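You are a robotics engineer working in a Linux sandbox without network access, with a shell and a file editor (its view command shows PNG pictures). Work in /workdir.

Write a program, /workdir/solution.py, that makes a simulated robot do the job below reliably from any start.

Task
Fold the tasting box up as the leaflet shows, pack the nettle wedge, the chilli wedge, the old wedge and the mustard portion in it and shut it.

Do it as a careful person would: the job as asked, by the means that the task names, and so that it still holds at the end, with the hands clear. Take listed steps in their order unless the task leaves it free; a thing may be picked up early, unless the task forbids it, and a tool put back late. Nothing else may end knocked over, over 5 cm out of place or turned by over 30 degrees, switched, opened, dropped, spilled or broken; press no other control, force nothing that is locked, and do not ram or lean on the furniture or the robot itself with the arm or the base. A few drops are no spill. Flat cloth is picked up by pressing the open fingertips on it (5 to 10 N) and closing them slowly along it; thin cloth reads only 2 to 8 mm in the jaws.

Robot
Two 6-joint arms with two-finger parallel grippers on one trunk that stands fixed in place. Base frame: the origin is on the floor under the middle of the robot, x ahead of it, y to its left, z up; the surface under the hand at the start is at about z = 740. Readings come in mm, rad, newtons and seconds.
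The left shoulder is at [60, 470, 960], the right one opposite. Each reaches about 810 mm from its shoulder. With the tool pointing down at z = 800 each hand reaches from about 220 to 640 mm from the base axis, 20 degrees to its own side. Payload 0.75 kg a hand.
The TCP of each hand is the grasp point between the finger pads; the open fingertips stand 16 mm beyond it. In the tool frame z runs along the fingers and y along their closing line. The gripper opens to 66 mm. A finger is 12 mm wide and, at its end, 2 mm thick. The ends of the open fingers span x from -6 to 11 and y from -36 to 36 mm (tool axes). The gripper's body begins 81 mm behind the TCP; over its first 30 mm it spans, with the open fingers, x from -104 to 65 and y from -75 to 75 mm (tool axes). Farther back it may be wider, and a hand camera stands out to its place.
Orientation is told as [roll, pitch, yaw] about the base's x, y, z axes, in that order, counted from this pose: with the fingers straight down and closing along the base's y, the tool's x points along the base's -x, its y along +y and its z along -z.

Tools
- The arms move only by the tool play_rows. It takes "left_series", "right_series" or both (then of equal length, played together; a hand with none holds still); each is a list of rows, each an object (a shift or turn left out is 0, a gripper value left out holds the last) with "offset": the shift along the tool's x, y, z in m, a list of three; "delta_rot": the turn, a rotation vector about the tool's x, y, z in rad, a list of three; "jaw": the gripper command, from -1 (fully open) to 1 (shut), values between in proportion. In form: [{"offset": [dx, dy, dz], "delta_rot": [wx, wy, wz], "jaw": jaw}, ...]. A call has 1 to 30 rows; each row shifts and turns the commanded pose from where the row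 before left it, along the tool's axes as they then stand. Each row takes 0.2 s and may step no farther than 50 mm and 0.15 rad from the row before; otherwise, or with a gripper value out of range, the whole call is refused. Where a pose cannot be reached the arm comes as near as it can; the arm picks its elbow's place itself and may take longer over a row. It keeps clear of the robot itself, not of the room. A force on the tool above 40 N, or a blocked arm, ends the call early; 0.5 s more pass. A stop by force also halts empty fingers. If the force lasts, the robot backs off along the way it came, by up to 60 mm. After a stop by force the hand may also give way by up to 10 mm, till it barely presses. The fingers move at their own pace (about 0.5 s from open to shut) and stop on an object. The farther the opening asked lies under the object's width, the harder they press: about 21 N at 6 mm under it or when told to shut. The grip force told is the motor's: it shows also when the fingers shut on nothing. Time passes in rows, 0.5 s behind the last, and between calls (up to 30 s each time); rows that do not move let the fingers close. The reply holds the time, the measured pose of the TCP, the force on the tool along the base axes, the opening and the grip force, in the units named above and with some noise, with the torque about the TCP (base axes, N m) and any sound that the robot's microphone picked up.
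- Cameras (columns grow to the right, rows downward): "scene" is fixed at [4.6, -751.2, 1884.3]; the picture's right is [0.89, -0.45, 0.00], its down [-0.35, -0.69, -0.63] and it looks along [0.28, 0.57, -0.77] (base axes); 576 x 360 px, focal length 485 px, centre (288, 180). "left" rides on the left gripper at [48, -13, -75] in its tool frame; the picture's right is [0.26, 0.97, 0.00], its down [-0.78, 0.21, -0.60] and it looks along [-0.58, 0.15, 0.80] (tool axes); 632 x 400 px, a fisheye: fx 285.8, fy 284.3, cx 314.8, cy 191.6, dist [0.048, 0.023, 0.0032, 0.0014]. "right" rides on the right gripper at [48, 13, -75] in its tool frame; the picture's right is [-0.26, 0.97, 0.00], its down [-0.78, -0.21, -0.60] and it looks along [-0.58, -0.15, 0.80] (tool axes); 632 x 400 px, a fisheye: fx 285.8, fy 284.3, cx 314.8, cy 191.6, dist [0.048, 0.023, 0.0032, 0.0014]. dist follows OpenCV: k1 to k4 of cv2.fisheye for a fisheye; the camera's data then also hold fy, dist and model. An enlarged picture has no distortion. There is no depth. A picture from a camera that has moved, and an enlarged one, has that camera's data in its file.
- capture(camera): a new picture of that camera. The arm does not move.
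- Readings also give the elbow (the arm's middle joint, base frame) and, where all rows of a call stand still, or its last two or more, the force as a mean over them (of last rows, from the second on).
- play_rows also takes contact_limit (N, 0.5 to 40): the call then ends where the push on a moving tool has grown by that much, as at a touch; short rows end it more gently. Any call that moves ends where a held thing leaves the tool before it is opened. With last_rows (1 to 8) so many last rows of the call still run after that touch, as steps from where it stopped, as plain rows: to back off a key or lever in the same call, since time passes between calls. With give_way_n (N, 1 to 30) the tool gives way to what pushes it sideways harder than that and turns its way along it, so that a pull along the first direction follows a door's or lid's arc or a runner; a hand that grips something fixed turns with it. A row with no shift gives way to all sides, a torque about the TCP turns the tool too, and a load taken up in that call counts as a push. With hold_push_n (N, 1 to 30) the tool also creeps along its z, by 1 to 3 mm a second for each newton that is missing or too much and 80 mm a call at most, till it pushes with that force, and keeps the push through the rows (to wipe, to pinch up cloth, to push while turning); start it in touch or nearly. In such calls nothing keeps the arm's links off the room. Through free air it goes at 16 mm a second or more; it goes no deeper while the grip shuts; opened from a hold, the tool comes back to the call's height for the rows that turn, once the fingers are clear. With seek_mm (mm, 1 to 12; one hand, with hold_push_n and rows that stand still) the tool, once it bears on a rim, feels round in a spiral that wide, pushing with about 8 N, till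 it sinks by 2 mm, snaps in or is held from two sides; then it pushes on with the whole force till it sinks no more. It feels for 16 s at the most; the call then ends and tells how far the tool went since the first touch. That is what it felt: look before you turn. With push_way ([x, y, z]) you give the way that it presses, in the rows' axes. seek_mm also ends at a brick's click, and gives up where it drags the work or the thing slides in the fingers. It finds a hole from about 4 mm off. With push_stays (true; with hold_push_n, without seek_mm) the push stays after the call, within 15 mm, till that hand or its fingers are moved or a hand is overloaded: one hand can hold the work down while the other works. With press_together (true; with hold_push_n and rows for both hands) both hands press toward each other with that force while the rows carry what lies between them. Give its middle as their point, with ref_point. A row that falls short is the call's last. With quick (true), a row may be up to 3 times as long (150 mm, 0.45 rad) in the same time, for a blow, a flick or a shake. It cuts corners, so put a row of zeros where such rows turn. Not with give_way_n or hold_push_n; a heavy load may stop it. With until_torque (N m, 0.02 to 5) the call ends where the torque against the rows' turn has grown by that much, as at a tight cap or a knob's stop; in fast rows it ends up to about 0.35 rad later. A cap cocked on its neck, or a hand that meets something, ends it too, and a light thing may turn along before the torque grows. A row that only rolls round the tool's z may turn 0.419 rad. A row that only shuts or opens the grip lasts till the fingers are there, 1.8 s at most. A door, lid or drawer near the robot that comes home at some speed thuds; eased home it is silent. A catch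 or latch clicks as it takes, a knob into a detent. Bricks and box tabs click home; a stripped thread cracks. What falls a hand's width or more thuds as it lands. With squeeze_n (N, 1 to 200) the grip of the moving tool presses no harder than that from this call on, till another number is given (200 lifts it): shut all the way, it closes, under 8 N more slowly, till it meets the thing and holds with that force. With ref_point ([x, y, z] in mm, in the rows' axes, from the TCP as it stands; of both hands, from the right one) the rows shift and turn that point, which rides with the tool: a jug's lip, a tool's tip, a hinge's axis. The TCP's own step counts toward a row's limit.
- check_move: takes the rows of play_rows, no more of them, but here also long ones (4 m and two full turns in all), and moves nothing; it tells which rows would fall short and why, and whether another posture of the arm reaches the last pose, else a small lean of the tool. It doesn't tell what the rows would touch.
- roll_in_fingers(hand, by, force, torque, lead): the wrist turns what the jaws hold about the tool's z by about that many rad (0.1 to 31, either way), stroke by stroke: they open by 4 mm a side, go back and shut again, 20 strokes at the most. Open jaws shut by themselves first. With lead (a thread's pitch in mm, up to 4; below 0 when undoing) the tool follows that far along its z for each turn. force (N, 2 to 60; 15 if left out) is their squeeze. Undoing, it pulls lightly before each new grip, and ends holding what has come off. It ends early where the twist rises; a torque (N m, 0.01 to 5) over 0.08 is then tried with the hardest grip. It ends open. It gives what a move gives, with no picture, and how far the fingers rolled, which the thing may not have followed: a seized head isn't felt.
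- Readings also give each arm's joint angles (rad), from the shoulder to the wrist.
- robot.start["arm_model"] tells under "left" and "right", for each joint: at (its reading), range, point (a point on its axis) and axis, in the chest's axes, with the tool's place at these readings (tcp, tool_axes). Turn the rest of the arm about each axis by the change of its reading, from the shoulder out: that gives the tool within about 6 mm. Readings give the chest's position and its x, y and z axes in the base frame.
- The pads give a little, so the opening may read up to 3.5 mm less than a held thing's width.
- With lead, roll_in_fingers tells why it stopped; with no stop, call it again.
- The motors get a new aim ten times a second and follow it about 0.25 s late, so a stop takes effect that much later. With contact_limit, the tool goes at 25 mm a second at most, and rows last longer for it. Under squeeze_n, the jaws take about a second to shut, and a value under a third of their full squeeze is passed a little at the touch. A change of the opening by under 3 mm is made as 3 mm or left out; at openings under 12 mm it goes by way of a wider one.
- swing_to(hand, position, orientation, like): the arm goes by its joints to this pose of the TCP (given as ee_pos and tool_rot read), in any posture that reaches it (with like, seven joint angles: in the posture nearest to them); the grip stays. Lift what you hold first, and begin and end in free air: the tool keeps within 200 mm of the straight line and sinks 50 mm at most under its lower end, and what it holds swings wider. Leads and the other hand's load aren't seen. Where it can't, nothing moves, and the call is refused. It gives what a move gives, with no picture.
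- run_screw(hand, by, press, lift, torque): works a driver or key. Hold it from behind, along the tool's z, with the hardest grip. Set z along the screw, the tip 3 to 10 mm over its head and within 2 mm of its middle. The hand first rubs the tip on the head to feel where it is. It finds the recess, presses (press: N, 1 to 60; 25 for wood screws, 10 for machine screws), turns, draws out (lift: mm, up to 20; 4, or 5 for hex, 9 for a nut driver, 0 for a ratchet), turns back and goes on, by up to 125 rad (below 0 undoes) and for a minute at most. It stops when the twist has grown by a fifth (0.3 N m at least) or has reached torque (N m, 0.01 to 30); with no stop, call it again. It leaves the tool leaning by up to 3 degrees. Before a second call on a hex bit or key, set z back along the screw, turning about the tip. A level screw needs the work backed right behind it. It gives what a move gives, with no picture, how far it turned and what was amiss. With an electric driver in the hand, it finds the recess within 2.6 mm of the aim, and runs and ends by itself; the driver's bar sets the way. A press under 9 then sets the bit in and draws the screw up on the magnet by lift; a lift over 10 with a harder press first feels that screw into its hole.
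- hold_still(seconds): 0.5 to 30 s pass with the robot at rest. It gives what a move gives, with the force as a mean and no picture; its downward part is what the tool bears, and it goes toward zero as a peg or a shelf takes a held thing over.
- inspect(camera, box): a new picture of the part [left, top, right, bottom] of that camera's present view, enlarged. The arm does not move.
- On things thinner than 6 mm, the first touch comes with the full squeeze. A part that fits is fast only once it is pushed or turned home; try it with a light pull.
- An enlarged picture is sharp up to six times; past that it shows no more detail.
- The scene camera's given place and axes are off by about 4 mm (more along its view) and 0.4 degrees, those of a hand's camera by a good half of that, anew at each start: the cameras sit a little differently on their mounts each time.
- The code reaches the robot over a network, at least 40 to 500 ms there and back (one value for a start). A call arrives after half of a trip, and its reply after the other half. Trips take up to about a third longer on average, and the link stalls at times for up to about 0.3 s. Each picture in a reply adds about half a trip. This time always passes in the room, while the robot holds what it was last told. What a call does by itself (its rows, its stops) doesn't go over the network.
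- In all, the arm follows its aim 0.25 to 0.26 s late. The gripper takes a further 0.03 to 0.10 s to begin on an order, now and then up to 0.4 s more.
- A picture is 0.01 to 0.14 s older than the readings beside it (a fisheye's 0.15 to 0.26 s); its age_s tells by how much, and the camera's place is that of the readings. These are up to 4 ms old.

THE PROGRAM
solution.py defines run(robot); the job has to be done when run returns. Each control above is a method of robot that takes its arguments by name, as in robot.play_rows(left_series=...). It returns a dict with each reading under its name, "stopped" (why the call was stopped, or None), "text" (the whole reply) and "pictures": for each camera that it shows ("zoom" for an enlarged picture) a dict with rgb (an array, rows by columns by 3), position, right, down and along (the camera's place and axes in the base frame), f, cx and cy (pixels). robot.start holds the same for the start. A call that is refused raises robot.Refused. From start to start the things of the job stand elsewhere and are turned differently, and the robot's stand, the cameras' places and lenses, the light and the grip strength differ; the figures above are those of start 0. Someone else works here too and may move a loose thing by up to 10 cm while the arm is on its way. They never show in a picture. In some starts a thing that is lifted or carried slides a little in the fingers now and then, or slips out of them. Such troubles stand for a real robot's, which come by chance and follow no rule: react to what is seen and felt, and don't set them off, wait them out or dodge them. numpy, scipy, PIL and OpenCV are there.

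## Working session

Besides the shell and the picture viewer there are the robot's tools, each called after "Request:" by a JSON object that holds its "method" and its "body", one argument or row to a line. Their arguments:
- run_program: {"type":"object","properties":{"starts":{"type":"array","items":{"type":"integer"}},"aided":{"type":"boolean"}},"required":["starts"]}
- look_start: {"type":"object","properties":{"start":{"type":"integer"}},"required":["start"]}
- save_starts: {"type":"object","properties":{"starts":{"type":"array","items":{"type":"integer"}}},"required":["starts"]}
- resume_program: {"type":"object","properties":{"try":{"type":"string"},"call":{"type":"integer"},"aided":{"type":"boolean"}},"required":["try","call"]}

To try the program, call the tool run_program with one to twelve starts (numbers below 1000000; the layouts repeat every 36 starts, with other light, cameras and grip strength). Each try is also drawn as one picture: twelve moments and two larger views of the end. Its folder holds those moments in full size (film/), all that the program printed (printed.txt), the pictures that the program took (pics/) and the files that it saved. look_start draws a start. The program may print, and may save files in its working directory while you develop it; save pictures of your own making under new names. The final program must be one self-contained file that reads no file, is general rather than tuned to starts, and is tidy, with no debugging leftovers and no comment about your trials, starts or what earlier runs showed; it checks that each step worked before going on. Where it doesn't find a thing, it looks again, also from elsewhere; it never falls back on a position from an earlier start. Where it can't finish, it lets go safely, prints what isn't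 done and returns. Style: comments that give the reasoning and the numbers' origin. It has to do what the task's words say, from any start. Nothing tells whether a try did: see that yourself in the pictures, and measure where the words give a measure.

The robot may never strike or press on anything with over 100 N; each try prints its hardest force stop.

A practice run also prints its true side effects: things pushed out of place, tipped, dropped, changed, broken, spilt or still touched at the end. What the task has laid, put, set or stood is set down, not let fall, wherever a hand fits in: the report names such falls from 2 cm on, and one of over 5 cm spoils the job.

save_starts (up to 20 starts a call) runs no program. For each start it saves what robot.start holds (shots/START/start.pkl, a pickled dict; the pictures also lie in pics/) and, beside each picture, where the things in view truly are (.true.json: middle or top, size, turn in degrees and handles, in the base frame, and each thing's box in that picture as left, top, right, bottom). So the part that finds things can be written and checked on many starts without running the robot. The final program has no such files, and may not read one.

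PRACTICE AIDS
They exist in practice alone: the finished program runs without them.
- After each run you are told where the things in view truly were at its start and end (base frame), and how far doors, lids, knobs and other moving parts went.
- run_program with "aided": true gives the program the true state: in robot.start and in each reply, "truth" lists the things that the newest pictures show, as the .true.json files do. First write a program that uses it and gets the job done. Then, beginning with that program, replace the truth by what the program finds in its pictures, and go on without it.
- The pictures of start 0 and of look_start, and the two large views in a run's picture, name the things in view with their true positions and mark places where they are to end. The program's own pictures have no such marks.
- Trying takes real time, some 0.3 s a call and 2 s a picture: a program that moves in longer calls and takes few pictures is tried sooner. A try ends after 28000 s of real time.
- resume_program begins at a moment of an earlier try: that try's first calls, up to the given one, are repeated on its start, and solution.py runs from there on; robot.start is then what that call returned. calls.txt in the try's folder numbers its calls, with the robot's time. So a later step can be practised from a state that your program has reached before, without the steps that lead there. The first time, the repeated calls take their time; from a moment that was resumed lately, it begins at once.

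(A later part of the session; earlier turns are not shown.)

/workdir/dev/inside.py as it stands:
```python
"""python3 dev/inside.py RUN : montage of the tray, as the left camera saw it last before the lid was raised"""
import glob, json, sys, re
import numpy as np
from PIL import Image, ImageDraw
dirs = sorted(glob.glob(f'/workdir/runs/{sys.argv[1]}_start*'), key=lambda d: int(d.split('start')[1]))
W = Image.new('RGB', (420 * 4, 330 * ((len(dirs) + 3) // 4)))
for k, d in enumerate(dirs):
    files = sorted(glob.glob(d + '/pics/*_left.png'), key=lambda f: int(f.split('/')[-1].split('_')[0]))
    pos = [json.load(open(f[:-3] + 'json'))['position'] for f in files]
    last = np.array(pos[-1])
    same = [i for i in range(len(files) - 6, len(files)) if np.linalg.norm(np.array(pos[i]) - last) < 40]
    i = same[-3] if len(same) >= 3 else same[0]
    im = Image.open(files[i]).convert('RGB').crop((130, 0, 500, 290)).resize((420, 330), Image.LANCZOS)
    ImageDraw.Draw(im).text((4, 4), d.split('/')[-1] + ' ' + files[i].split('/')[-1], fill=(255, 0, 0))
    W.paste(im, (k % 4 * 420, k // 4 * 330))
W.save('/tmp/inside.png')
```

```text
truly, at the start (base frame, mm): tasting box middle [382.0, 36.0, 741.0], turned 179.0 degrees; nettle wedge middle [610.0, 443.0, 752.0], turned -72.0 degrees; tasting box inside top [381.0, 34.0, 743.0], turned 179.0 degrees; chilli wedge middle [277.0, 322.0, 752.0], turned -84.0 degrees; old wedge middle [648.0, -295.0, 752.0], turned 108.0 degrees; mustard portion middle [619.0, -426.0, 752.0], turned 146.0 degrees; tasting box wall top middle [385.0, 189.0, 741.0], turned to -0.0 degrees (shut 90.0, open 0.0); tasting box front wall middle [385.0, 159.0, 741.0], turned to -0.0 degrees (shut 90.0, open 0.0); tasting box inner wall middle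 [386.0, 218.0, 741.0], turned to -0.0 degrees (shut 90.0, open 0.0); tasting box right front ear middle [267.0, 161.0, 741.0], turned to -0.0 degrees (shut 90.0, open 0.0); tasting box left front ear middle [503.0, 156.0, 741.0], turned to -0.0 degrees (shut 90.0, open 0.0); tasting box right lid wing middle [268.0, -206.0, 741.0], turned to 0.0 degrees (shut 90.0, open 0.0); tasting box right back ear middle [261.0, -84.0, 741.0], turned to 0.0 degrees (shut 90.0, open 0.0); tasting box back wall middle [378.0, -87.0, 741.0], turned to -0.0 degrees (shut 90.0, open 0.0); tasting box lid middle [376.0, -205.0, 741.0], turned to 0.0 degrees (shut 90.0, open 0.0); tasting box right side middle [263.0, 39.0, 741.0], turned to 0.0 degrees (shut 90.0, open 0.0)
truly, at the end (base frame, mm): tasting box middle [397.0, 7.0, 741.0], turned -179.0 degrees; tasting box inside top [397.0, 6.0, 743.0], turned -179.0 degrees; old wedge middle [431.0, -27.0, 755.0], turned -44.0 degrees; tasting box wall top middle [395.0, 101.0, 795.0], turned to 89.4 degrees (shut 90.0, open 0.0); tasting box right front ear middle [333.0, 100.0, 768.0], turned to 89.6 degrees (shut 90.0, open 0.0); tasting box front wall middle [395.0, 104.0, 768.0], turned to 89.5 degrees (shut 90.0, open 0.0); tasting box lid flap middle [395.0, 93.0, 774.0], turned to 88.1 degrees (shut 90.0, open 0.0); tasting box right back ear middle [336.0, -86.0, 768.0], turned to 91.3 degrees (shut 90.0, open 0.0); tasting box back wall middle [399.0, -90.0, 768.0], turned to 88.0 degrees (shut 90.0, open 0.0); tasting box left back ear middle [461.0, -83.0, 768.0], turned to 93.3 degrees (shut 90.0, open 0.0); tasting box lid middle [397.0, 1.0, 795.0], turned to 91.6 degrees (shut 90.0, open 0.0); tasting box right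 lid wing middle [310.0, 3.0, 774.0], turned to 91.1 degrees (shut 90.0, open 0.0); tasting box right side middle [305.0, 6.0, 768.0], turned to 89.5 degrees (shut 90.0, open 0.0)
truly, parts that move: tasting box wall top turns from 90 (shut) to 0 (open) degrees: -0 at the start, -0 to 98.1 on the way, 89.4 at the end; tasting box front wall turns from 90 (shut) to 0 (open) degrees: -0 at the start, -0 to 90.5 on the way, 89.5 at the end; tasting box inner wall turns from 90 (shut) to 0 (open) degrees: -0 at the start, -1.5 to 100.1 on the way, 89.8 at the end; tasting box right front ear turns from 90 (shut) to 0 (open) degrees: -0 at the start, -47.9 to 156.6 on the way, 89.6 at the end; tasting box left front ear turns from 90 (shut) to 0 (open) degrees: -0 at the start, -67.6 to 157 on the way, 89.6 at the end; tasting box right lid wing turns from 90 (shut) to 0 (open) degrees: 0 at the start, 0 to 155.4 on the way, 91.1 at the end; tasting box right back ear turns from 90 (shut) to 0 (open) degrees: 0 at the start, -47.8 to 155 on the way, 91.3 at the end; tasting box back wall turns from 90 (shut) to 0 (open) degrees: -0 at the start, -0.6 to 90.6 on the way, 88 at the end
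The box is folded, packed and shut.

start 142: the program ran to its end; ended at 2296 s after 974 calls; force stops 0; side effects: none; picture: runs/122_start142/film.png
truly, at the start (base frame, mm): tasting box middle [477.0, 76.0, 741.0], turned 171.0 degrees; nettle wedge middle [555.0, 429.0, 752.0], turned -11.0 degrees; tasting box inside top [477.0, 74.0, 743.0], turned 171.0 degrees; chilli wedge middle [437.0, 359.0, 752.0], turned 164.0 degrees; old wedge middle [643.0, -465.0, 752.0], turned -121.0 degrees; mustard portion middle [536.0, -507.0, 752.0], turned 139.0 degrees; tasting box right lid wing middle [333.0, -150.0, 741.0], turned to 0.0 degrees (shut 90.0, open 0.0); tasting box lid middle [440.0, -163.0, 741.0], turned to 0.0 degrees (shut 90.0, open 0.0); tasting box lid flap middle [423.0, -275.0, 741.0], turned to 0.0 degrees (shut 90.0, open 0.0); tasting box right front ear middle [379.0, 215.0, 741.0], turned to -0.0 degrees (shut 90.0, open 0.0); tasting box right side middle [360.0, 94.0, 741.0], turned to 0.0 degrees (shut 90.0, open 0.0); tasting box front wall middle [496.0, 198.0, 741.0], turned to -0.0 degrees (shut 90.0, open 0.0); tasting box wall top middle [500.0, 227.0, 741.0], turned to -0.0 degrees (shut 90.0, open 0.0); tasting box left lid wing middle [547.0, -183.0, 741.0], turned to 0.0 degrees (shut 90.0, open 0.0); tasting box inner wall middle [505.0, 256.0, 741.0], turned to -0.0 degrees (shut 90.0, open 0.0); tasting box right back ear middle [342.0, -27.0, 741.0], turned to 0.0 degrees (shut 90.0, open 0.0)
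truly, at the end (base frame, mm): tasting box middle [400.0, 11.0, 741.0], turned -179.0 degrees; tasting box inside top [400.0, 9.0, 743.0], turned -179.0 degrees; tasting box wall top middle [398.0, 105.0, 795.0], turned to 90.3 degrees (shut 90.0, open 0.0); tasting box front wall middle [398.0, 108.0, 768.0], turned to 89.5 degrees (shut 90.0, open 0.0); tasting box lid flap middle [398.0, 96.0, 768.0], turned to 86.6 degrees (shut 90.0, open 0.0); tasting box right back ear middle [340.0, -83.0, 768.0], turned to 91.8 degrees (shut 90.0, open 0.0); tasting box back wall middle [402.0, -86.0, 768.0], turned to 88.1 degrees (shut 90.0, open 0.0); tasting box left back ear middle [464.0, -79.0, 768.0], turned to 93.8 degrees (shut 90.0, open 0.0); tasting box lid middle [400.0, 4.0, 792.0], turned to 93.3 degrees (shut 90.0, open 0.0); tasting box right side middle [308.0, 9.0, 768.0], turned to 89.6 degrees (shut 90.0, open 0.0); tasting box right lid wing middle [314.0, 5.0, 771.0], turned to 92.1 degrees (shut 90.0, open 0.0)
truly, parts that move: tasting box right lid wing turns from 90 (shut) to 0 (open) degrees: 0 at the start, 0 to 154.4 on the way, 92.1 at the end; tasting box lid turns from 90 (shut) to 0 (open) degrees: 0 at the start, -1.1 to 93.3 on the way, 93.3 at the end; tasting box lid flap turns from 90 (shut) to 0 (open) degrees: 0 at the start, 0 to 120.5 on the way, 86.6 at the end; tasting box right front ear turns from 90 (shut) to 0 (open) degrees: -0 at the start, -48.7 to 150.7 on the way, 89.6 at the end; tasting box right side turns from 90 (shut) to 0 (open) degrees: 0 at the start, -0.1 to 151.9 on the way, 89.6 at the end; tasting box front wall turns from 90 (shut) to 0 (open) degrees: -0 at the start, -0 to 90.5 on the way, 89.5 at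 the end; tasting box wall top turns from 90 (shut) to 0 (open) degrees: -0 at the start, -0 to 98 on the way, 90.3 at the end; tasting box left lid wing turns from 90 (shut) to 0 (open) degrees: 0 at the start, 0 to 155.7 on the way, 91.6 at the end
The box is folded, packed and shut.

start 143: the program ran to its end; ended at 2080 s after 1009 calls; force stops 0; side effects: none; picture: runs/122_start143/film.png
truly, at the start (base frame, mm): tasting box middle [431.0, 54.0, 741.0], turned 148.0 degrees; nettle wedge middle [637.0, 322.0, 752.0], turned -68.0 degrees; tasting box inside top [430.0, 52.0, 743.0], turned 148.0 degrees; chilli wedge middle [415.0, 367.0, 752.0], turned -54.0 degrees; old wedge middle [514.0, -415.0, 752.0], turned -31.0 degrees; mustard portion middle [311.0, -373.0, 752.0], turned -89.0 degrees; tasting box right front ear middle [397.0, 221.0, 741.0], turned to -0.0 degrees (shut 90.0, open 0.0); tasting box right side middle [331.0, 117.0, 741.0], turned to 0.0 degrees (shut 90.0, open 0.0); tasting box front wall middle [497.0, 158.0, 741.0], turned to -0.0 degrees (shut 90.0, open 0.0); tasting box wall top middle [513.0, 183.0, 741.0], turned to -0.0 degrees (shut 90.0, open 0.0); tasting box inner wall middle [529.0, 208.0, 741.0], turned to 0.0 degrees (shut 90.0, open 0.0); tasting box right back ear middle [266.0, 14.0, 741.0], turned to 0.0 degrees (shut 90.0, open 0.0); tasting box back wall middle [365.0, -50.0, 741.0], turned to -0.0 degrees (shut 90.0, open 0.0); tasting box left front ear middle [596.0, 94.0, 741.0], turned to -0.0 degrees (shut 90.0, open 0.0); tasting box left side middle [531.0, -10.0, 741.0], turned to 0.0 degrees (shut 90.0, open 0.0); tasting box lid middle [301.0, -150.0, 741.0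], turned to 0.0 degrees (shut 90.0, open 0.0)
truly, at the end (base frame, mm): tasting box middle [391.0, 7.0, 741.0], turned -179.0 degrees; tasting box inside top [391.0, 5.0, 743.0], turned -179.0 degrees; mustard portion middle [347.0, -37.0, 755.0], turned -88.0 degrees; tasting box wall top middle [390.0, 101.0, 795.0], turned to 88.5 degrees (shut 90.0, open 0.0); tasting box front wall middle [390.0, 104.0, 768.0], turned to 89.5 degrees (shut 90.0, open 0.0); tasting box inner wall middle [390.0, 97.0, 769.0], turned to 90.8 degrees (shut 90.0, open 0.0); tasting box lid flap middle [390.0, 92.0, 767.0], turned to 85.9 degrees (shut 90.0, open 0.0); tasting box right back ear middle [330.0, -87.0, 768.0], turned to 89.5 degrees (shut 90.0, open 0.0); tasting box back wall middle [392.0, -90.0, 768.0], turned to 87.7 degrees (shut 90.0, open 0.0); tasting box left back ear middle [454.0, -86.0, 768.0], turned to 89.5 degrees (shut 90.0, open 0.0); tasting box lid middle [391.0, 0.0, 792.0], turned to 93.9 degrees (shut 90.0, open 0.0); tasting box right side middle [299.0, 6.0, 768.0], turned to 90.1 degrees (shut 90.0, open 0.0); tasting box right lid wing middle [305.0, 2.0, 771.0], turned to 92.4 degrees (shut 90.0, open 0.0)
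truly, parts that move: tasting box right front ear turns from 90 (shut) to 0 (open) degrees: -0 at the start, -34.6 to 151.9 on the way, 89.6 at the end; tasting box right side turns from 90 (shut) to 0 (open) degrees: 0 at the start, 0 to 148.3 on the way, 90.1 at the end; tasting box front wall turns from 90 (shut) to 0 (open) degrees: -0 at the start, -0 to 90.5 on the way, 89.5 at the end; tasting box wall top turns from 90 (shut) to 0 (open) degrees: -0 at the start, -0.9 to 98 on the way, 88.5 at the end; tasting box inner wall turns from 90 (shut) to 0 (open) degrees: 0 at the start, -1.6 to 109.5 on the way, 90.8 at the end; tasting box right back ear turns from 90 (shut) to 0 (open) degrees: 0 at the start, -34.5 to 149.8 on the way, 89.5 at the end; tasting box back wall turns from 90 (shut) to 0 (open) degrees: -0 at the start, -1.3 to 90.5 on the way, 87.7 at the end; tasting box left front ear turns from 90 (shut) to 0 (open) degrees: -0 at the start, -52.9 to 157.1 on the way, 89.6 at the end
The box is folded, packed and shut.
```

```bash
cd /workdir; tail -32 runs/122_start137/calls.txt | cut -c1-150; ls runs/122_start137/pics | grep png | tail -12 | tr '\n' ' '; python3 dev/inside.py 122; grep -i "stop" runs/122_start141/calls.txt | cut -c1-220
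```

```text
649 1456.7 s hold_still
650 1457.0 s capture
651 1457.6 s capture
652 1462.0 s play_rows
653 1465.3 s play_rows
654 1466.7 s hold_still
655 1467.1 s capture
656 1469.8 s play_rows
657 1471.1 s play_rows
658 1472.4 s play_rows
659 1473.8 s play_rows
660 1475.0 s play_rows
661 1476.3 s play_rows
662 1477.7 s hold_still
663 1478.1 s capture
664 1480.8 s play_rows
665 1485.0 s play_rows
666 1486.4 s hold_still
667 1486.8 s capture
668 1487.3 s capture
669 1491.8 s play_rows
670 1495.2 s play_rows
671 1496.5 s hold_still
672 1496.8 s capture
673 1500.0 s play_rows
674 1501.1 s swing_to
675 1502.2 s swing_to
676 1503.9 s play_rows
677 1505.4 s play_rows
678 1507.0 s play_rows
679 1508.7 s play_rows
680 1511.7 s play_rows
684_left.png 690_left.png 701_left.png 702_right.png 706_left.png 709_left.png 710_right.png 714_right.png 722_right.png 726_left.png 727_right.png 731_right.png 
```

View /tmp/inside.png

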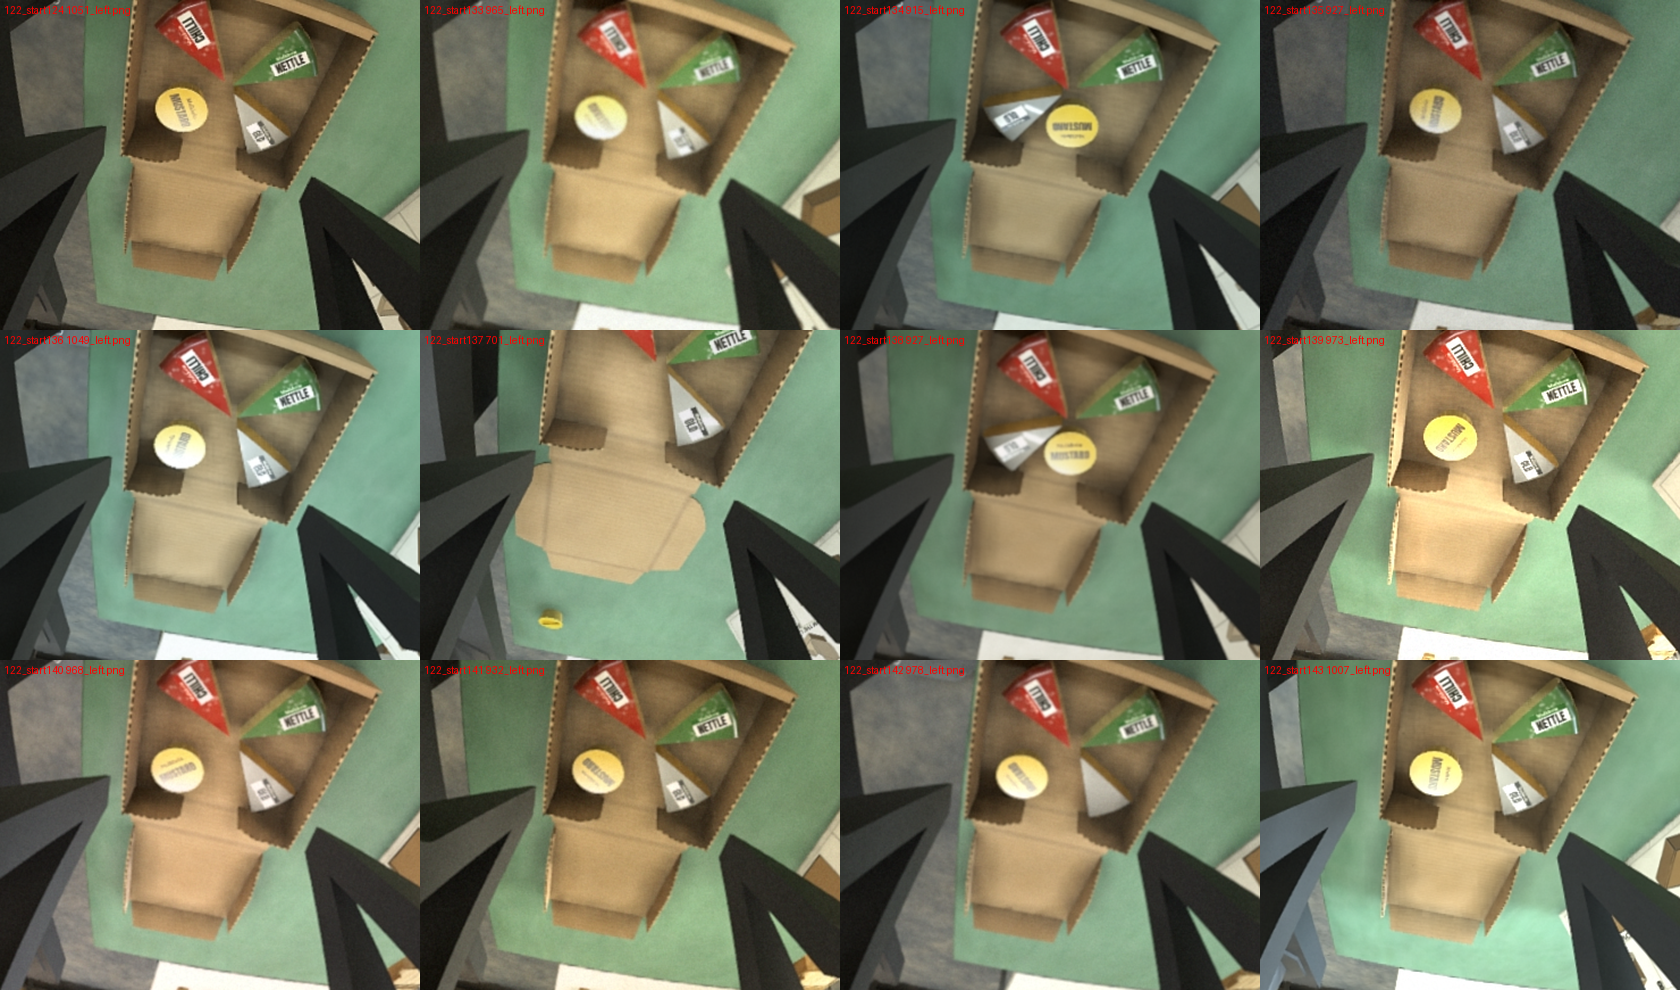

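View /workdir/runs/122_start137/film.png

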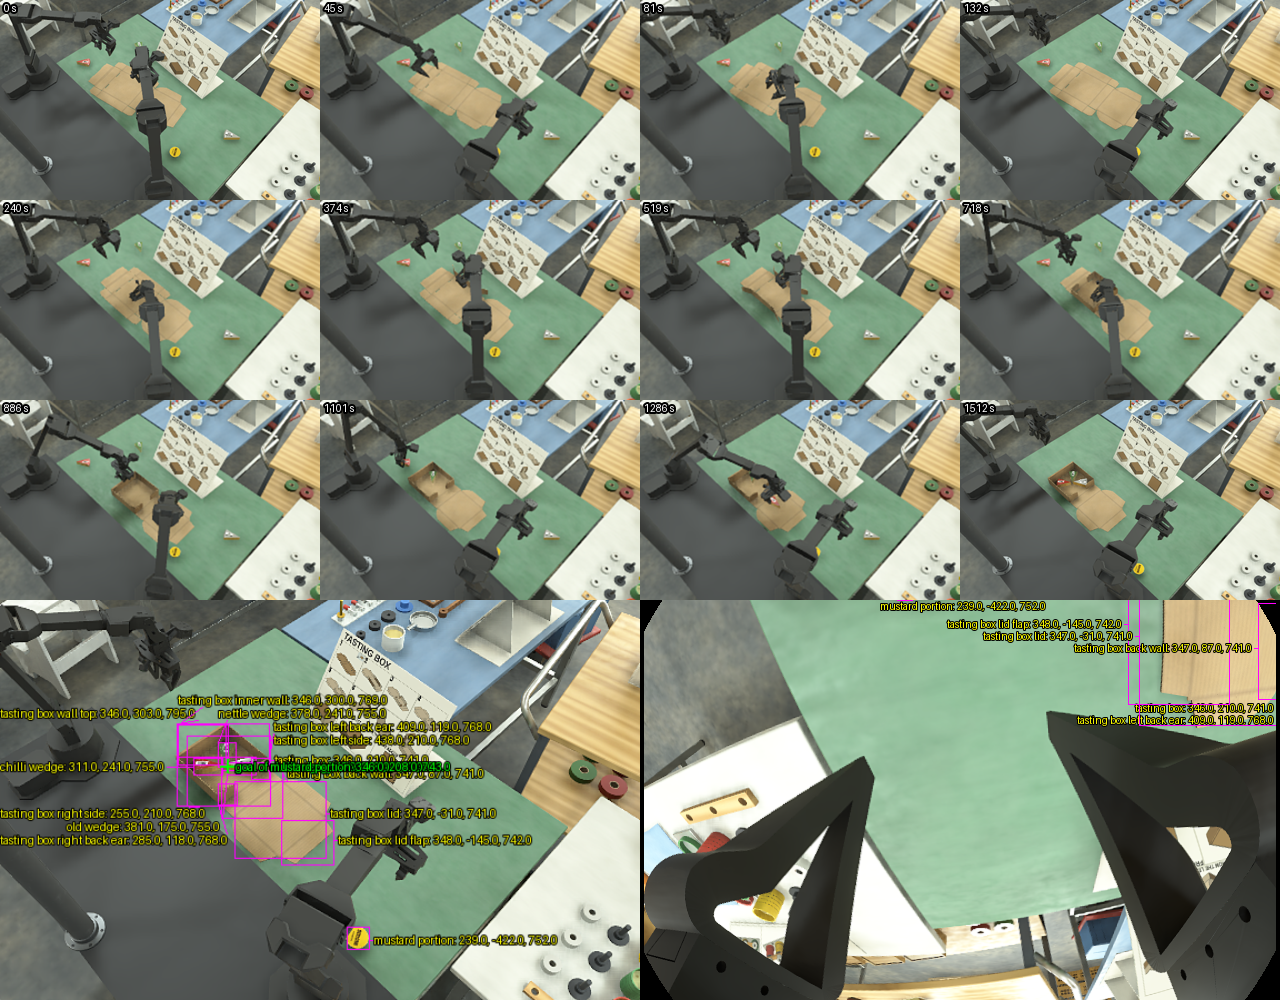

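```bash
cd /workdir; cmp solution.py dev/old/final_122.py && echo same; cat dev/src/65_pack.py
```

```text
same


# ---------------------------------------------------------------------------------------------
# Packing
# ---------------------------------------------------------------------------------------------

# The wedges lie on the tray's diagonals, their points 6 mm from the middle: that leaves room for
# the fingers on both sides of each, and 7 mm for the lid's wings along the walls.
SLOTS = {name: vec(60 * np.cos(rad(angle)), 60 * np.sin(rad(angle)), rad(angle))
         for name, angle in zip(PORTIONS, (45, 135, -45, -135))}
# A portion that slipped out over a wall would tumble. So each is first set down on the flat lid,
# and then goes in low and lengthwise, through the gap of 62 mm between the back ears.
ENTRIES = {name: rad(90) * np.sign(slot[1]) for name, slot in SLOTS.items()}
LOW, IN_GAP = 35, 46     # its foot's height: just above the others, and where the ears' corners are cut off
UPRIGHT_REACH = 570      # from the shoulder, seen from above, for a hand that points straight down
MOUNT = (-118, 0, -95)   # the outer, lower edge of the camera's mount, in the tool frame
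SKEWS = (0, 40, -40)     # the sides from which a portion is looked at (degrees)
SQUEEZE = 4.5            # N; soft food dents from 7 N on, and the first touch overshoots a little


def outlines(shape, standing=False):
    """The panels as they are seen from above: all, or only those that stand up."""
    corners = [apply(move, np.vstack([PANELS[name].corners + UP * z for z in (0, CARD)]))
               for name, move in shape.moves().items()]
    return [X for X in corners if not standing or X[:, 2].max() > TABLE + 10]


def clearance(X, others):
    """How far, seen from above, the hull of some points lies from the hulls of others."""
    def hull(X):
        corners = cv2.convexHull(X[:, :2].astype(np.float32))[:, 0]
        return corners, unit((np.roll(corners, -1, 0) - corners)[:, ::-1] * (1, -1))

    def apart(A, B):
        return ((B[0] @ A[1].T).min(0) - (A[0] * A[1]).sum(1)).max()

    mine = hull(np.asarray(X))
    return min((max(apart(mine, other), apart(other, mine)) for other in map(hull, others)), default=np.inf)


def fingers(T, opening, length):
    """The two fingers, from their ends up by some length; they flare by 14 and 20 degrees."""
    return [apply(T, [(x + np.sign(x) * 0.25 * up, side * (opening / 2 + y * (2 + 0.35 * up)), 16 - up)
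                      for x in (-4, 10) for y in (0, 1) for up in (0, length)]) for side in (1, -1)]


def mount_room(T):
    """How well the camera mount keeps off the robot's platform, and off the leaflet behind the box."""
    x, y, _ = apply(T, MOUNT)
    return min(x - 180, np.hypot(x - 750, y) - 250, 150) - 10 * T[0, 0]


def hand_for(place):
    """The hand on a place's side. The middle belongs to the left one, which fills the tray."""
    return HANDS[int(place[1] < -40)]


class Packer:
    """Finds the portions, and carries them aside or into the box."""

    def __init__(self, folder):
        self.folder, self.rig = folder, folder.rig
        self.places = {}            # where each portion was last seen or put
        self.views = []             # the last survey of the table
        self.doubted = {name: [] for name in PORTIONS}      # places that a last look did not confirm

    def ground(self, place):
        return TABLE + CARD * (clearance(footprint("", place), outlines(self.folder.shape)) < 0)

    def others(self, name):
        return [footprint(*item) for item in self.places.items() if item[0] != name]

    def fits(self, name, T, opening):
        """Whether the fingers keep clear of the walls, and of the other portions, which are lower."""
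        return all(clearance(X, things) > 0
                   for things, length in ((outlines(self.folder.shape, True), 41), (self.others(name), 20))
                   for X in fingers(T, opening, length))

    def survey(self):
        """Look over the whole table; gives all that may be a portion, the surest first."""
        rig, self.views, found = self.rig, [], []
        for x, z, lean in ((300, 1060, 18), (330, 1120, 0), (330, 1120, -16), (330, 1120, -32)):
            rig.play({hand: rig.joint_track(hand, [tip_at((x, 380 * arm.side, z), hand_axes((lean, 0)))], 66)
                      for hand, arm in rig.arms.items()})
            self.views += rig.look(*HANDS)
        rig.rest()
        self.views.append(rig.overview())
        for view in self.views:
            found += portions_in([view], (500, 0), (300, 650))
            found += portions_in([view], apply(self.folder.shape.frame, -120 * V)[:2], (130, 250), TABLE + CARD)
        return sorted((match for match in found if match[1] in PORTIONS), key=lambda match: -match[0])

    def glance(self, hand, name, place, span):
        """How well a hand's camera shows a portion near a place, and where. Glare on its wrapping
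        can hide its colour, so its outline is enough if that lies just where it is expected."""
        view, = self.rig.look(hand)
        found = portions_in([view], place[:2], span, self.ground(place))
        log('   look', name, place[:2], [(round(float(s), 2), n[:3], np.round(p * (1, 1, 57.3)).tolist()) for s, n, p in found])
        return next(((score, seen) for score, kind, seen in found
                     if kind == name or kind in name and same_place(name, seen, place)), (0, None))

    def peer_at(self, place, skew):
        """Bring a hand's camera close to a place, from `skew` degrees aside; gives the hand, or None."""
        hand = hand_for(place)
        arm, point = self.rig.arms[hand], vec(*place[:2], TABLE + 110)
        out = about_z(rad(skew)) @ unit((point - arm.shoulder) * (1, 1, 0))
        R = about_z(np.arctan2(out[1], out[0])) @ hand_axes((-12, 0))
        # Turned aside, the hand keeps farther back, so that no finger gets nearer to the leaflet.
        poses = (tip_at(point - back * out, R) for back in range(85 if skew else 50, 200, 10))
        T = next((T for T in poses if arm.solve(T) is not None), None)
        if T is None:
            return None
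        self.rig.make_way(hand)
        self.rig.travel(hand, T, jaw=66)
        return hand

    def look_at(self, name, place):
        """Look for a portion from close by, from up to three sides; True if it is found."""
        for skew in SKEWS:
            hand = self.peer_at(place, skew)
            score, seen = self.glance(hand, name, place, 125) if hand else (0, None)
            # The nettle wedge is nearly as green as the table, so less will do if it stays in one place.
            least = 0.37 if score and name == "nettle wedge" and same_place(name, seen, place) else 0.45
            if score > least and np.linalg.norm((seen - place)[:2]) < 40:
                self.places[name] = seen
                return True
            if seen is not None:
                place = seen
        return False

    def locate(self, name):
        """Where a portion is right now."""
        if name in self.places and self.look_at(name, self.places[name]):
            return self.places[name]
        for _ in range(2):
            tried = []
            for _, kind, place in self.survey():
                if kind == name and len(tried) < 4 and all(np.linalg.norm((place - p)[:2]) > 40 for p in tried):
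                    tried.append(place)
                    if self.look_at(name, place):
                        return self.places[name]
        raise Trouble(f"the {name} is not to be found")

    def grips(self, name, place, tilt):
        """The poses within reach that grip a portion 7 mm above its foot, and the openings that
        there is room for, the roomiest first. The hand leans toward its shoulder by up to `tilt`."""
        arm, wedge, grips = self.rig.arms[hand_for(place)], "wedge" in name, []
        out = unit((place - arm.shoulder) * (1, 1, 0))
        for flip in [0, 180] if wedge else range(0, 360, 30):
            R = about_z(place[2] + rad(flip))
            # Lifted between jaws that slope by over 8 degrees, a portion may twist out of them.
            # Leaning by over 50, the hand's camera would meet the table.
            R = R @ turn(rad(np.clip(tilt * np.cross(out, UP) @ R, (-8, -50, 0), (8, 50, 0)))) @ TOOL_DOWN
            height = max(7, 3 + np.abs(R[2]) @ (7, 33, 0)) + self.ground(place) - TABLE
            # The pads meet a wedge with their edges, so their middles lie 8 mm short of its centre of mass.
            T = tip_at(apply(flat(*place), (-8 * wedge, 0, height)), R)
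            if apply(T, MOUNT)[2] < TABLE + 55 or any(arm.solve(raised(T, up)) is None for up in (-5, 85)):
                continue
            openings = [width for width in ((66, 56, 48, 44) if wedge else (66, 60)) if self.fits(name, T, width)]
            if openings:
                grips.append((mount_room(T) + openings[0], T, openings[0]))
        return [grip[1:] for grip in sorted(grips, key=lambda grip: -grip[0])]

    def stations(self, name, goal):
        """The places that a portion has to pass on its way to a goal, each with a height."""
        shape, place = self.folder.shape, self.places[name]
        (_, v, yaw), end = shape.local(place), shape.local(goal)
        if np.abs(end[:2]).max() < 90:
            along = ENTRIES[name] if "wedge" in name else yaw
            way = [((0, at, along), height) for at, height in ((-165, LOW), (-140, IN_GAP), (-48, IN_GAP)) if at > v]
        elif np.abs(end[0]) < 90 and end[1] < -125 < v:
            # Round the far side: it turns where its point clears the wall, and goes on lengthwise.
            way = [(at, LOW) for at in ((160, v, yaw), (160, v, end[2]), (142, -125, end[2]), (90, -165, end[2]))]
        else:
            # The hand draws back from the leaflet before it turns.
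            way = [(shape.local((min(place[0], 500), *place[1:])), LOW)]
        return [(place, LOW), *[(shape.on_table(at), height) for at, height in way], (goal, LOW)]

    def route(self, name, grip, goal):
        """The hand's poses that take a portion to a goal; None if it cannot, or would graze a wall."""
        place, walls = self.places[name], outlines(self.folder.shape, True)
        arm, hold = self.rig.arms[hand_for(place)], inverse(flat(*place)) @ raised(grip, TABLE - self.ground(place))
        stations = [np.r_[at, height] for at, height in self.stations(name, goal)]

        def carried(station):
            return raised(flat(*station[:3]), station[3]) @ hold

        drop = carried(np.r_[goal, self.ground(goal) - TABLE])
        joints = [arm.solve(T) for T in (*map(carried, stations), raised(drop, -5), raised(drop, 80))]
        if any(q is None for q in joints):
            return None
        way = stations[:1]
        for station, change in zip(stations[1:], np.diff(joints, axis=0)):
            # It turns the way that the wrist can.
            roll = change[0] - change[5]
            station[2] = way[-1][2] + roll + (station[2] - way[-1][2] - roll + np.pi) % (2 * np.pi) - np.pi
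            count = int(np.linalg.norm((station - way[-1]) * (1, 1, 100, 1)) / 22) + 2
            way += list(np.linspace(way[-1], station, count)[1:])
        room = [clearance(footprint(name, station[:3]), walls) for station in way]
        if min(room) < min(0, room[0]) - 2 or any(arm.solve(carried(station)) is None for station in way):
            return None
        return [*map(carried, way), drop]

    def way_for(self, name, goals, tilts):
        """A grip and its opening, one of the goals and the route there; or None."""
        for tilt in tilts:
            for goal, (grip, opening) in product(goals, self.grips(name, self.places[name], tilt)):
                route = self.route(name, grip, goal)
                if route and self.fits(name, route[-1], width_of(name) + 12):
                    return grip, opening, goal, route
        return None

    def take(self, hand, name, grip, opening):
        """Grip a portion, after a last look from just above it; False if it is not there any more."""
        rig, place = self.rig, self.places[name]
        rig.travel(hand, raised(grip, 85), jaw=66)
        rig.go(hand, raised(grip, 55), step=20)
        rig.settle(hand)
        _, seen = self.glance(hand, name, place, 25)
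        if seen is None or not same_place(name, seen, place):
            # If it keeps being found in this very place, it is only hard to see from here.
            self.doubted[name].append(place)
            if sum(same_place(name, place, other) for other in self.doubted[name]) < 3:
                return False
        rig.go(hand, raised(grip, 26), jaw=opening, step=15)
        rig.settle(hand)
        rig.go(hand, grip, step=10)
        rig.go(hand, *[(grip, 0, NONE)] * 10, squeeze_n=SQUEEZE)
        log(f'   grip {rig.arms[hand].width} g{rig.robot.last[hand + "_grasp_force"]}', dev_item(rig, name, hand))
        return abs(rig.arms[hand].width - width_of(name)) < 9

    def carry(self, name, grip, opening, goal, route):
        """Pick a portion up and set it down; False if it was missed or slipped out."""
        rig, hand = self.rig, hand_for(self.places[name])
        arm, (*way, drop), done = rig.arms[hand], route, False
        gripped = self.take(hand, name, grip, opening)
        if gripped:
            try:
                # It settles between the pads as it leaves the ground, and so light a grip follows slowly.
                rig.go(hand, *[raised(grip, up) for up in range(1, 11)], *way, step=25, carrying=True)
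                log(f'   carried {arm.width}', dev_item(rig, name, hand))
                rig.settle(hand)
                rig.go(hand, raised(drop, 6), *[raised(drop, -1)] * 2, step=6, carrying=True)
                done = arm.width > width_of(name) - 14
            except Trouble as why:
                log('   lost', why, arm.width)
                # A portion that is still in the jaws is taken back, not let fall.
                if arm.width > width_of(name) - 14:
                    here = np.argmin([gap(T, arm.tool())[0] for T in way])
                    with suppress(Stopped):
                        rig.go(hand, *way[:here][::-1], raised(grip, 6), grip, grip, step=15, carrying=True)
            self.places[name] = goal if done else arm.tip() * (1, 1, 0)
        T, wide = arm.tool(arm.aim), width_of(name) + 12 if done else min(opening, arm.width + 12)
        rig.go(hand, *[(T, wide, NONE)] * 5, (raised(T, TABLE + 115 - T[2, 3]), wide, NONE), step=15, squeeze_n=200)
        log('   put', dev_item(rig, name, hand))
        if gripped and not done and "wedge" in name:
            try:
                self.lay_flat(name)
            except Trouble as why:
                log('   not laid flat', why)
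                rig.back_off()
        return done

    def drag(self, name):
        """Pull a portion that lies far out 90 mm toward the arm, with whatever grip reaches it:
        it stays on the table, so it does not matter if it turns. False if no grip does."""
        rig, place = self.rig, self.places[name]
        hand = hand_for(place)
        shift = 90 * unit((rig.arms[hand].shoulder - place) * (1, 1, 0))
        # The open jaws still fit round a wedge if they are off along it by 18 mm, and by 24 degrees.
        offs = product((0, 18, -18), rad([0, 12, -12, 24, -24])) if "wedge" in name else [(0, 0)]
        grips = [grip for along, skew in offs for tilt in range(40, 91, 5)
                 for grip in self.grips(name, place + along * flat(*place)[:3, 0] + (0, 0, skew), tilt)]
        if not grips or clearance(footprint(name, place + shift), self.others(name)) < 10:
            return False
        self.take(hand, name, *grips[0])
        if rig.arms[hand].width < 60:
            T = pose(shift) @ grips[0][0]
            rig.go(hand, T, step=8)
            rig.go(hand, *[(T, 66, NONE)] * 5, raised(T, 90), step=15, squeeze_n=200)
            self.places[name] = place + shift
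        log('   dragged', dev_item(rig, name, hand))
        return True

    def shove(self, name):
        """Push a portion with the shut fingers: out of a place where the open ones find no
        room beside it, or toward the arm if it lies too far out. False if there is no way to."""
        rig, place = self.rig, self.places[name]
        obstacles = outlines(self.folder.shape, True) + self.others(name)
        hand, pushes = hand_for(place), []
        arm = rig.arms[hand]
        out = unit((place - arm.shoulder) * (1, 1, 0))
        # Pushed square on a face, in line with its centre of mass, it goes straight.
        faces = ((0, 29), (108.6, 17), (-108.6, 17)) if "wedge" in name else [(a, 26) for a in range(0, 360, 30)]
        for (angle, radius), roll, length in product(faces, (90, -90), (45, 25)):
            face = raised(flat(*place[:2], place[2] + rad(angle)), self.ground(place) - TABLE)
            shift = -length * face[:3, 0]
            for tilt in range(0, 45, 4):
                R = turn(np.cross(out, UP) * rad(tilt)) @ face[:3, :3] @ hand_axes(roll=roll)
                # The fingers reach 12 mm down its side; as they flare and lean, they meet its top edge first.
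                touch = radius + 2 + 12 * max(0, np.tan(rad(20) + np.arcsin(R[:, 2] @ face[:3, 0])))
                start, end = (tip_at(apply(face, (x, 0, HIGH - 12)), R) for x in (touch + 9, touch - length))
                if all(arm.solve(raised(T, up)) is not None for T in (start, end) for up in (0, 90)):
                    room = min(clearance(footprint(name, place) + shift, obstacles), 40)
                    if self.fits(name, start, 0) and room > -4:
                        too_far = max(np.linalg.norm((place + shift - arm.shoulder)[:2]) - UPRIGHT_REACH, 0)
                        pushes.append((room - too_far + mount_room(start) / 20 + length / 4, start, end, shift))
                    break
        if not pushes:
            return False
        _, start, end, shift = max(pushes, key=lambda push: push[0])
        rig.travel(hand, raised(start, 90), jaw=0)
        rig.go(hand, raised(start, 25), step=20)
        rig.settle(hand)
        rig.go(hand, start, end, between(end, start, 0.25), step=6)
        rig.go(hand, raised(between(end, start, 0.25), 90))
        self.places[name] = place + shift
        log('   shoved', dev_item(rig, name, hand))
        return True

    def tiltings(self, name, label):
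        """The ways to tilt a standing wedge to 44 degrees, past its balance at 35: the hand's poses
        and where the wedge then lies. Those that leave its label up, and turn it least, come first."""
        place, walls = self.places[name], outlines(self.folder.shape, True)
        arm, obstacles = self.rig.arms[hand_for(place)], walls + self.others(name)
        frame = raised(flat(*place), self.ground(place) - TABLE)
        # It is held high up, so that the leaning hand keeps above the other portions.
        holds = [pose((18, 0, 22)) @ inverse(frame) @ grip
                 for tilt in range(0, 41, 8) for grip, _ in self.grips(name, place, tilt)]
        spins = [0, 30, -30, 60, -60, 90, -90] if clearance(footprint("", place), obstacles) > 28 else [0]
        for side, spin, hold in product((label, -label), rad(spins), holds):
            turned = frame @ pose(R=about_z(spin))
            lying = place + turned[:3, 1] * -29 * side + (0, 0, spin - rad(18.6) * side)
            way = [frame @ hold, raised(turned @ hold, 2),
                   *(turned @ about(vec(0, -HIGH / 2 * side, 0), rad([angle * side, 0, 0])) @ hold for angle in (22, 44))]
            way.append(backed(way[-1], 45))
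            joints = [arm.solve(T) for T in (raised(way[0], 60), *way, raised(way[-1], 60))]
            # A joint that jumps by over 2 rad would have to pass through its stop.
            if any(q is None for q in joints) or np.abs(np.diff(joints, axis=0)).max() > 2:
                continue
            # The lower end of the fingers' rail has to miss the walls, the robot's platform and the leaflet.
            rail = apply(way[-2], list(product((-25, 25), np.sign(-way[-2][2, 1]) * vec(60, 80), (-70, -100))))
            if (clearance(footprint(name, lying), obstacles) > 0 and clearance(rail, walls) > 0
                    and 220 < rail[0, 0] < 530 and all(mount_room(T) > 0 and self.fits(name, T, 44) for T in way[1:-1])):
                yield way, lying

    def topple(self, name, way):
        """Grip a standing wedge by its flat faces, tilt it, and draw the fingers out from under it."""
        rig, hand, (grip, *tilts, away) = self.rig, hand_for(self.places[name]), way
        rig.travel(hand, raised(grip, 60), jaw=44)
        rig.go(hand, raised(grip, 30), step=20)
        rig.settle(hand)
        rig.go(hand, grip, step=10)
        rig.go(hand, *[(grip, 0, NONE)] * 10, squeeze_n=SQUEEZE)
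        log('   pinched', rig.arms[hand].width)
        rig.go(hand, *tilts, step=8)
        rig.go(hand, *[(tilts[-1], 44, NONE)] * 5, away, raised(away, 60), step=12, squeeze_n=200)
        log('   toppled', dev_item(rig, name, hand))

    def lay_flat(self, name):
        """See whether a wedge that has slipped out stands on a cut face, and if so lay it down.
        From any one side it may look much the same either way, so it is matched in three views at once."""
        for _ in range(4):
            place, ground = self.places[name], self.ground(self.places[name])
            views = [self.rig.look(hand)[0] for hand in (self.peer_at(place, skew) for skew in SKEWS) if hand]
            found = portions_in(views, place[:2], 90, ground, (WEDGE, TUB, STANDING)) if views else []
            dev_seen2(self.rig, name, views, place, ground, found)
            found = [(kind, seen) for score, kind, seen in found if score > 0.45 and kind in (name, "standing wedge")]
            if not found or found[0][0] == name:
                return
            place = self.places[name] = found[0][1]
            label = np.copysign(1, sum(label_side(view, place, ground) for view in views))
            way, lying = next(self.tiltings(name, label), (None, None))
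            if way:
                self.topple(name, way)
                self.places[name] = lying
            elif not self.shove(name):
                return

    def bare(self, place, radius):
        """Whether the last survey showed table all round a place, or else a portion."""
        points = apply(flat(*place), ring(rad(np.arange(0, 360, 15)), radius, 0))
        seen = np.any([view.sample(view.green, view.project(points)) > 0.65 for view in self.views], 0)
        known = np.any([np.linalg.norm(points[:, :2] - p[:2], axis=1) < 65 for p in self.places.values()], 0)
        return (seen | known).mean() > 0.85

    def set_aside(self, name, taken):
        """Move a portion to the nearest place within easy reach that is clear of some outlines."""
        place = self.places[name]
        arm = self.rig.arms[hand_for(place)]
        others = [p for other, p in self.places.items() if other != name]
        spots = [vec(x, y * arm.side, yaw) for x in range(350, 571, 20) for y in range(370, 481, 20) for yaw in (0, np.pi)]
        spots = [spot for spot in spots if all(np.linalg.norm((spot - p)[:2]) > 115 for p in others)
                 and self.bare(spot, 55) and clearance(footprint(name, spot), taken) > 33]
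        spots.sort(key=lambda spot: np.linalg.norm((spot - place)[:2]) - 30 * np.cos(spot[2] - place[2]))
        way = self.way_for(name, spots[:24], range(0, 41, 4))
        if way:
            self.carry(name, *way)
        elif not (np.linalg.norm((place - arm.shoulder)[:2]) > UPRIGHT_REACH and self.drag(name) or self.shove(name)):
            raise Trouble(f"the {name} cannot be got at")

    def clear(self, taken):
        """Take the portions out of the outlines that the box and the hands are going to need."""
        if not self.views:
            self.places = {name: place for _, name, place in self.survey()[::-1]}
        for name in PORTIONS:
            for _ in range(6):
                if clearance(footprint(name, self.locate(name)), taken) > 22:
                    break
                self.set_aside(name, taken)
            else:
                raise Trouble(f"the {name} is still in the way")
        self.rig.rest()

    def slots(self, name):
        """The free places in the tray: the portion's own slot, the others', and then the nearest."""
        shape, others = self.folder.shape, self.others(name)
        yaws = rad(np.arange(0, 360, 45)) if "wedge" in name else [0]
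        anywhere = sorted(map(np.array, product(range(-52, 53, 13), range(-52, 53, 13), yaws)),
                          key=lambda slot: np.linalg.norm((slot - SLOTS[name])[:2]))
        slots = [shape.on_table(slot) for slot in [SLOTS[name], *SLOTS.values(), *anywhere]
                 if np.abs(footprint(name, slot)[:, :2]).max() < 80]
        if "wedge" not in name:
            slots = [np.r_[slot[:2], self.places[name][2]] for slot in slots]
        return [slot for slot in slots if clearance(footprint(name, slot), others) > 3][:30]

    def is_packed(self, name):
        """Whether a portion lies inside the tray, and clear of where the wings come down (85.6 mm)."""
        return np.abs(footprint(name, self.folder.shape.local(self.places[name]))[:, :2]).max() < 84

    def pack(self, name):
        """A portion that has slipped out, even inside the tray, is picked up again if it can be:
        where it fell, it may be in the others' way."""
        set_down = False
        for count in range(12):
            self.folder.see()
            shape = self.folder.shape
            u, v, yaw = shape.local(self.locate(name))
            if (set_down or count > 8) and self.is_packed(name):
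                return
            inside = abs(u) < 92 and abs(v) < 125
            if inside or (abs(u) < 30 and v < 0 and (np.cos(yaw - ENTRIES[name]) > 0.8 or "wedge" not in name)):
                way = self.way_for(name, self.slots(name), [0])
                set_down = bool(way) and self.carry(name, *way)
                if way or inside and self.shove(name):
                    continue
                if self.is_packed(name):
                    return
                if inside:
                    break
            turns = [ENTRIES[name]] if "wedge" in name else yaw + rad([0, 60, -60])
            on_lid = [shape.on_table((0, at, angle)) for at in (-190, -215) for angle in turns]
            way = self.way_for(name, on_lid, range(0, 17, 4))
            if way:
                self.carry(name, *way)
            else:
                self.set_aside(name, outlines(shape))
        raise Trouble(f"the {name} would not go into the box")
```

```bash
cd /workdir; cat runs/122_start137/printed.txt | tail -20; tail -40 runs/122_start137/calls.txt | cut -c1-220
```

```text
Not done: pack the portions, fold the wings and the flap in, shut the lid (row 8 (row 8: the arm would meet the robot's body; short by 7.0 mm and 0.035 rad)).
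641 1440.5 s hold_still
642 1440.9 s capture
643 1441.4 s capture
644 1445.8 s play_rows
645 1448.6 s play_rows
646 1450.0 s hold_still
647 1450.4 s capture
648 1455.3 s play_rows
649 1456.7 s hold_still
650 1457.0 s capture
651 1457.6 s capture
652 1462.0 s play_rows
653 1465.3 s play_rows
654 1466.7 s hold_still
655 1467.1 s capture
656 1469.8 s play_rows
657 1471.1 s play_rows
658 1472.4 s play_rows
659 1473.8 s play_rows
660 1475.0 s play_rows
661 1476.3 s play_rows
662 1477.7 s hold_still
663 1478.1 s capture
664 1480.8 s play_rows
665 1485.0 s play_rows
666 1486.4 s hold_still
667 1486.8 s capture
668 1487.3 s capture
669 1491.8 s play_rows
670 1495.2 s play_rows
671 1496.5 s hold_still
672 1496.8 s capture
673 1500.0 s play_rows
674 1501.1 s swing_to
675 1502.2 s swing_to
676 1503.9 s play_rows
677 1505.4 s play_rows
678 1507.0 s play_rows
679 1508.7 s play_rows
680 1511.7 s play_rows
dev/src/90_dev.py:83:        put_(f'{h[0]}-platform', np.maximum(C[:, 0] - 180, C[:, 2] - 840).min())
dev/src/65_pack.py:48:    """How well the camera mount keeps off the robot's platform, and off the leaflet behind the box."""
dev/src/65_pack.py:341:            # The lower end of the fingers' rail has to miss the walls, the robot's platform and the leaflet.
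```

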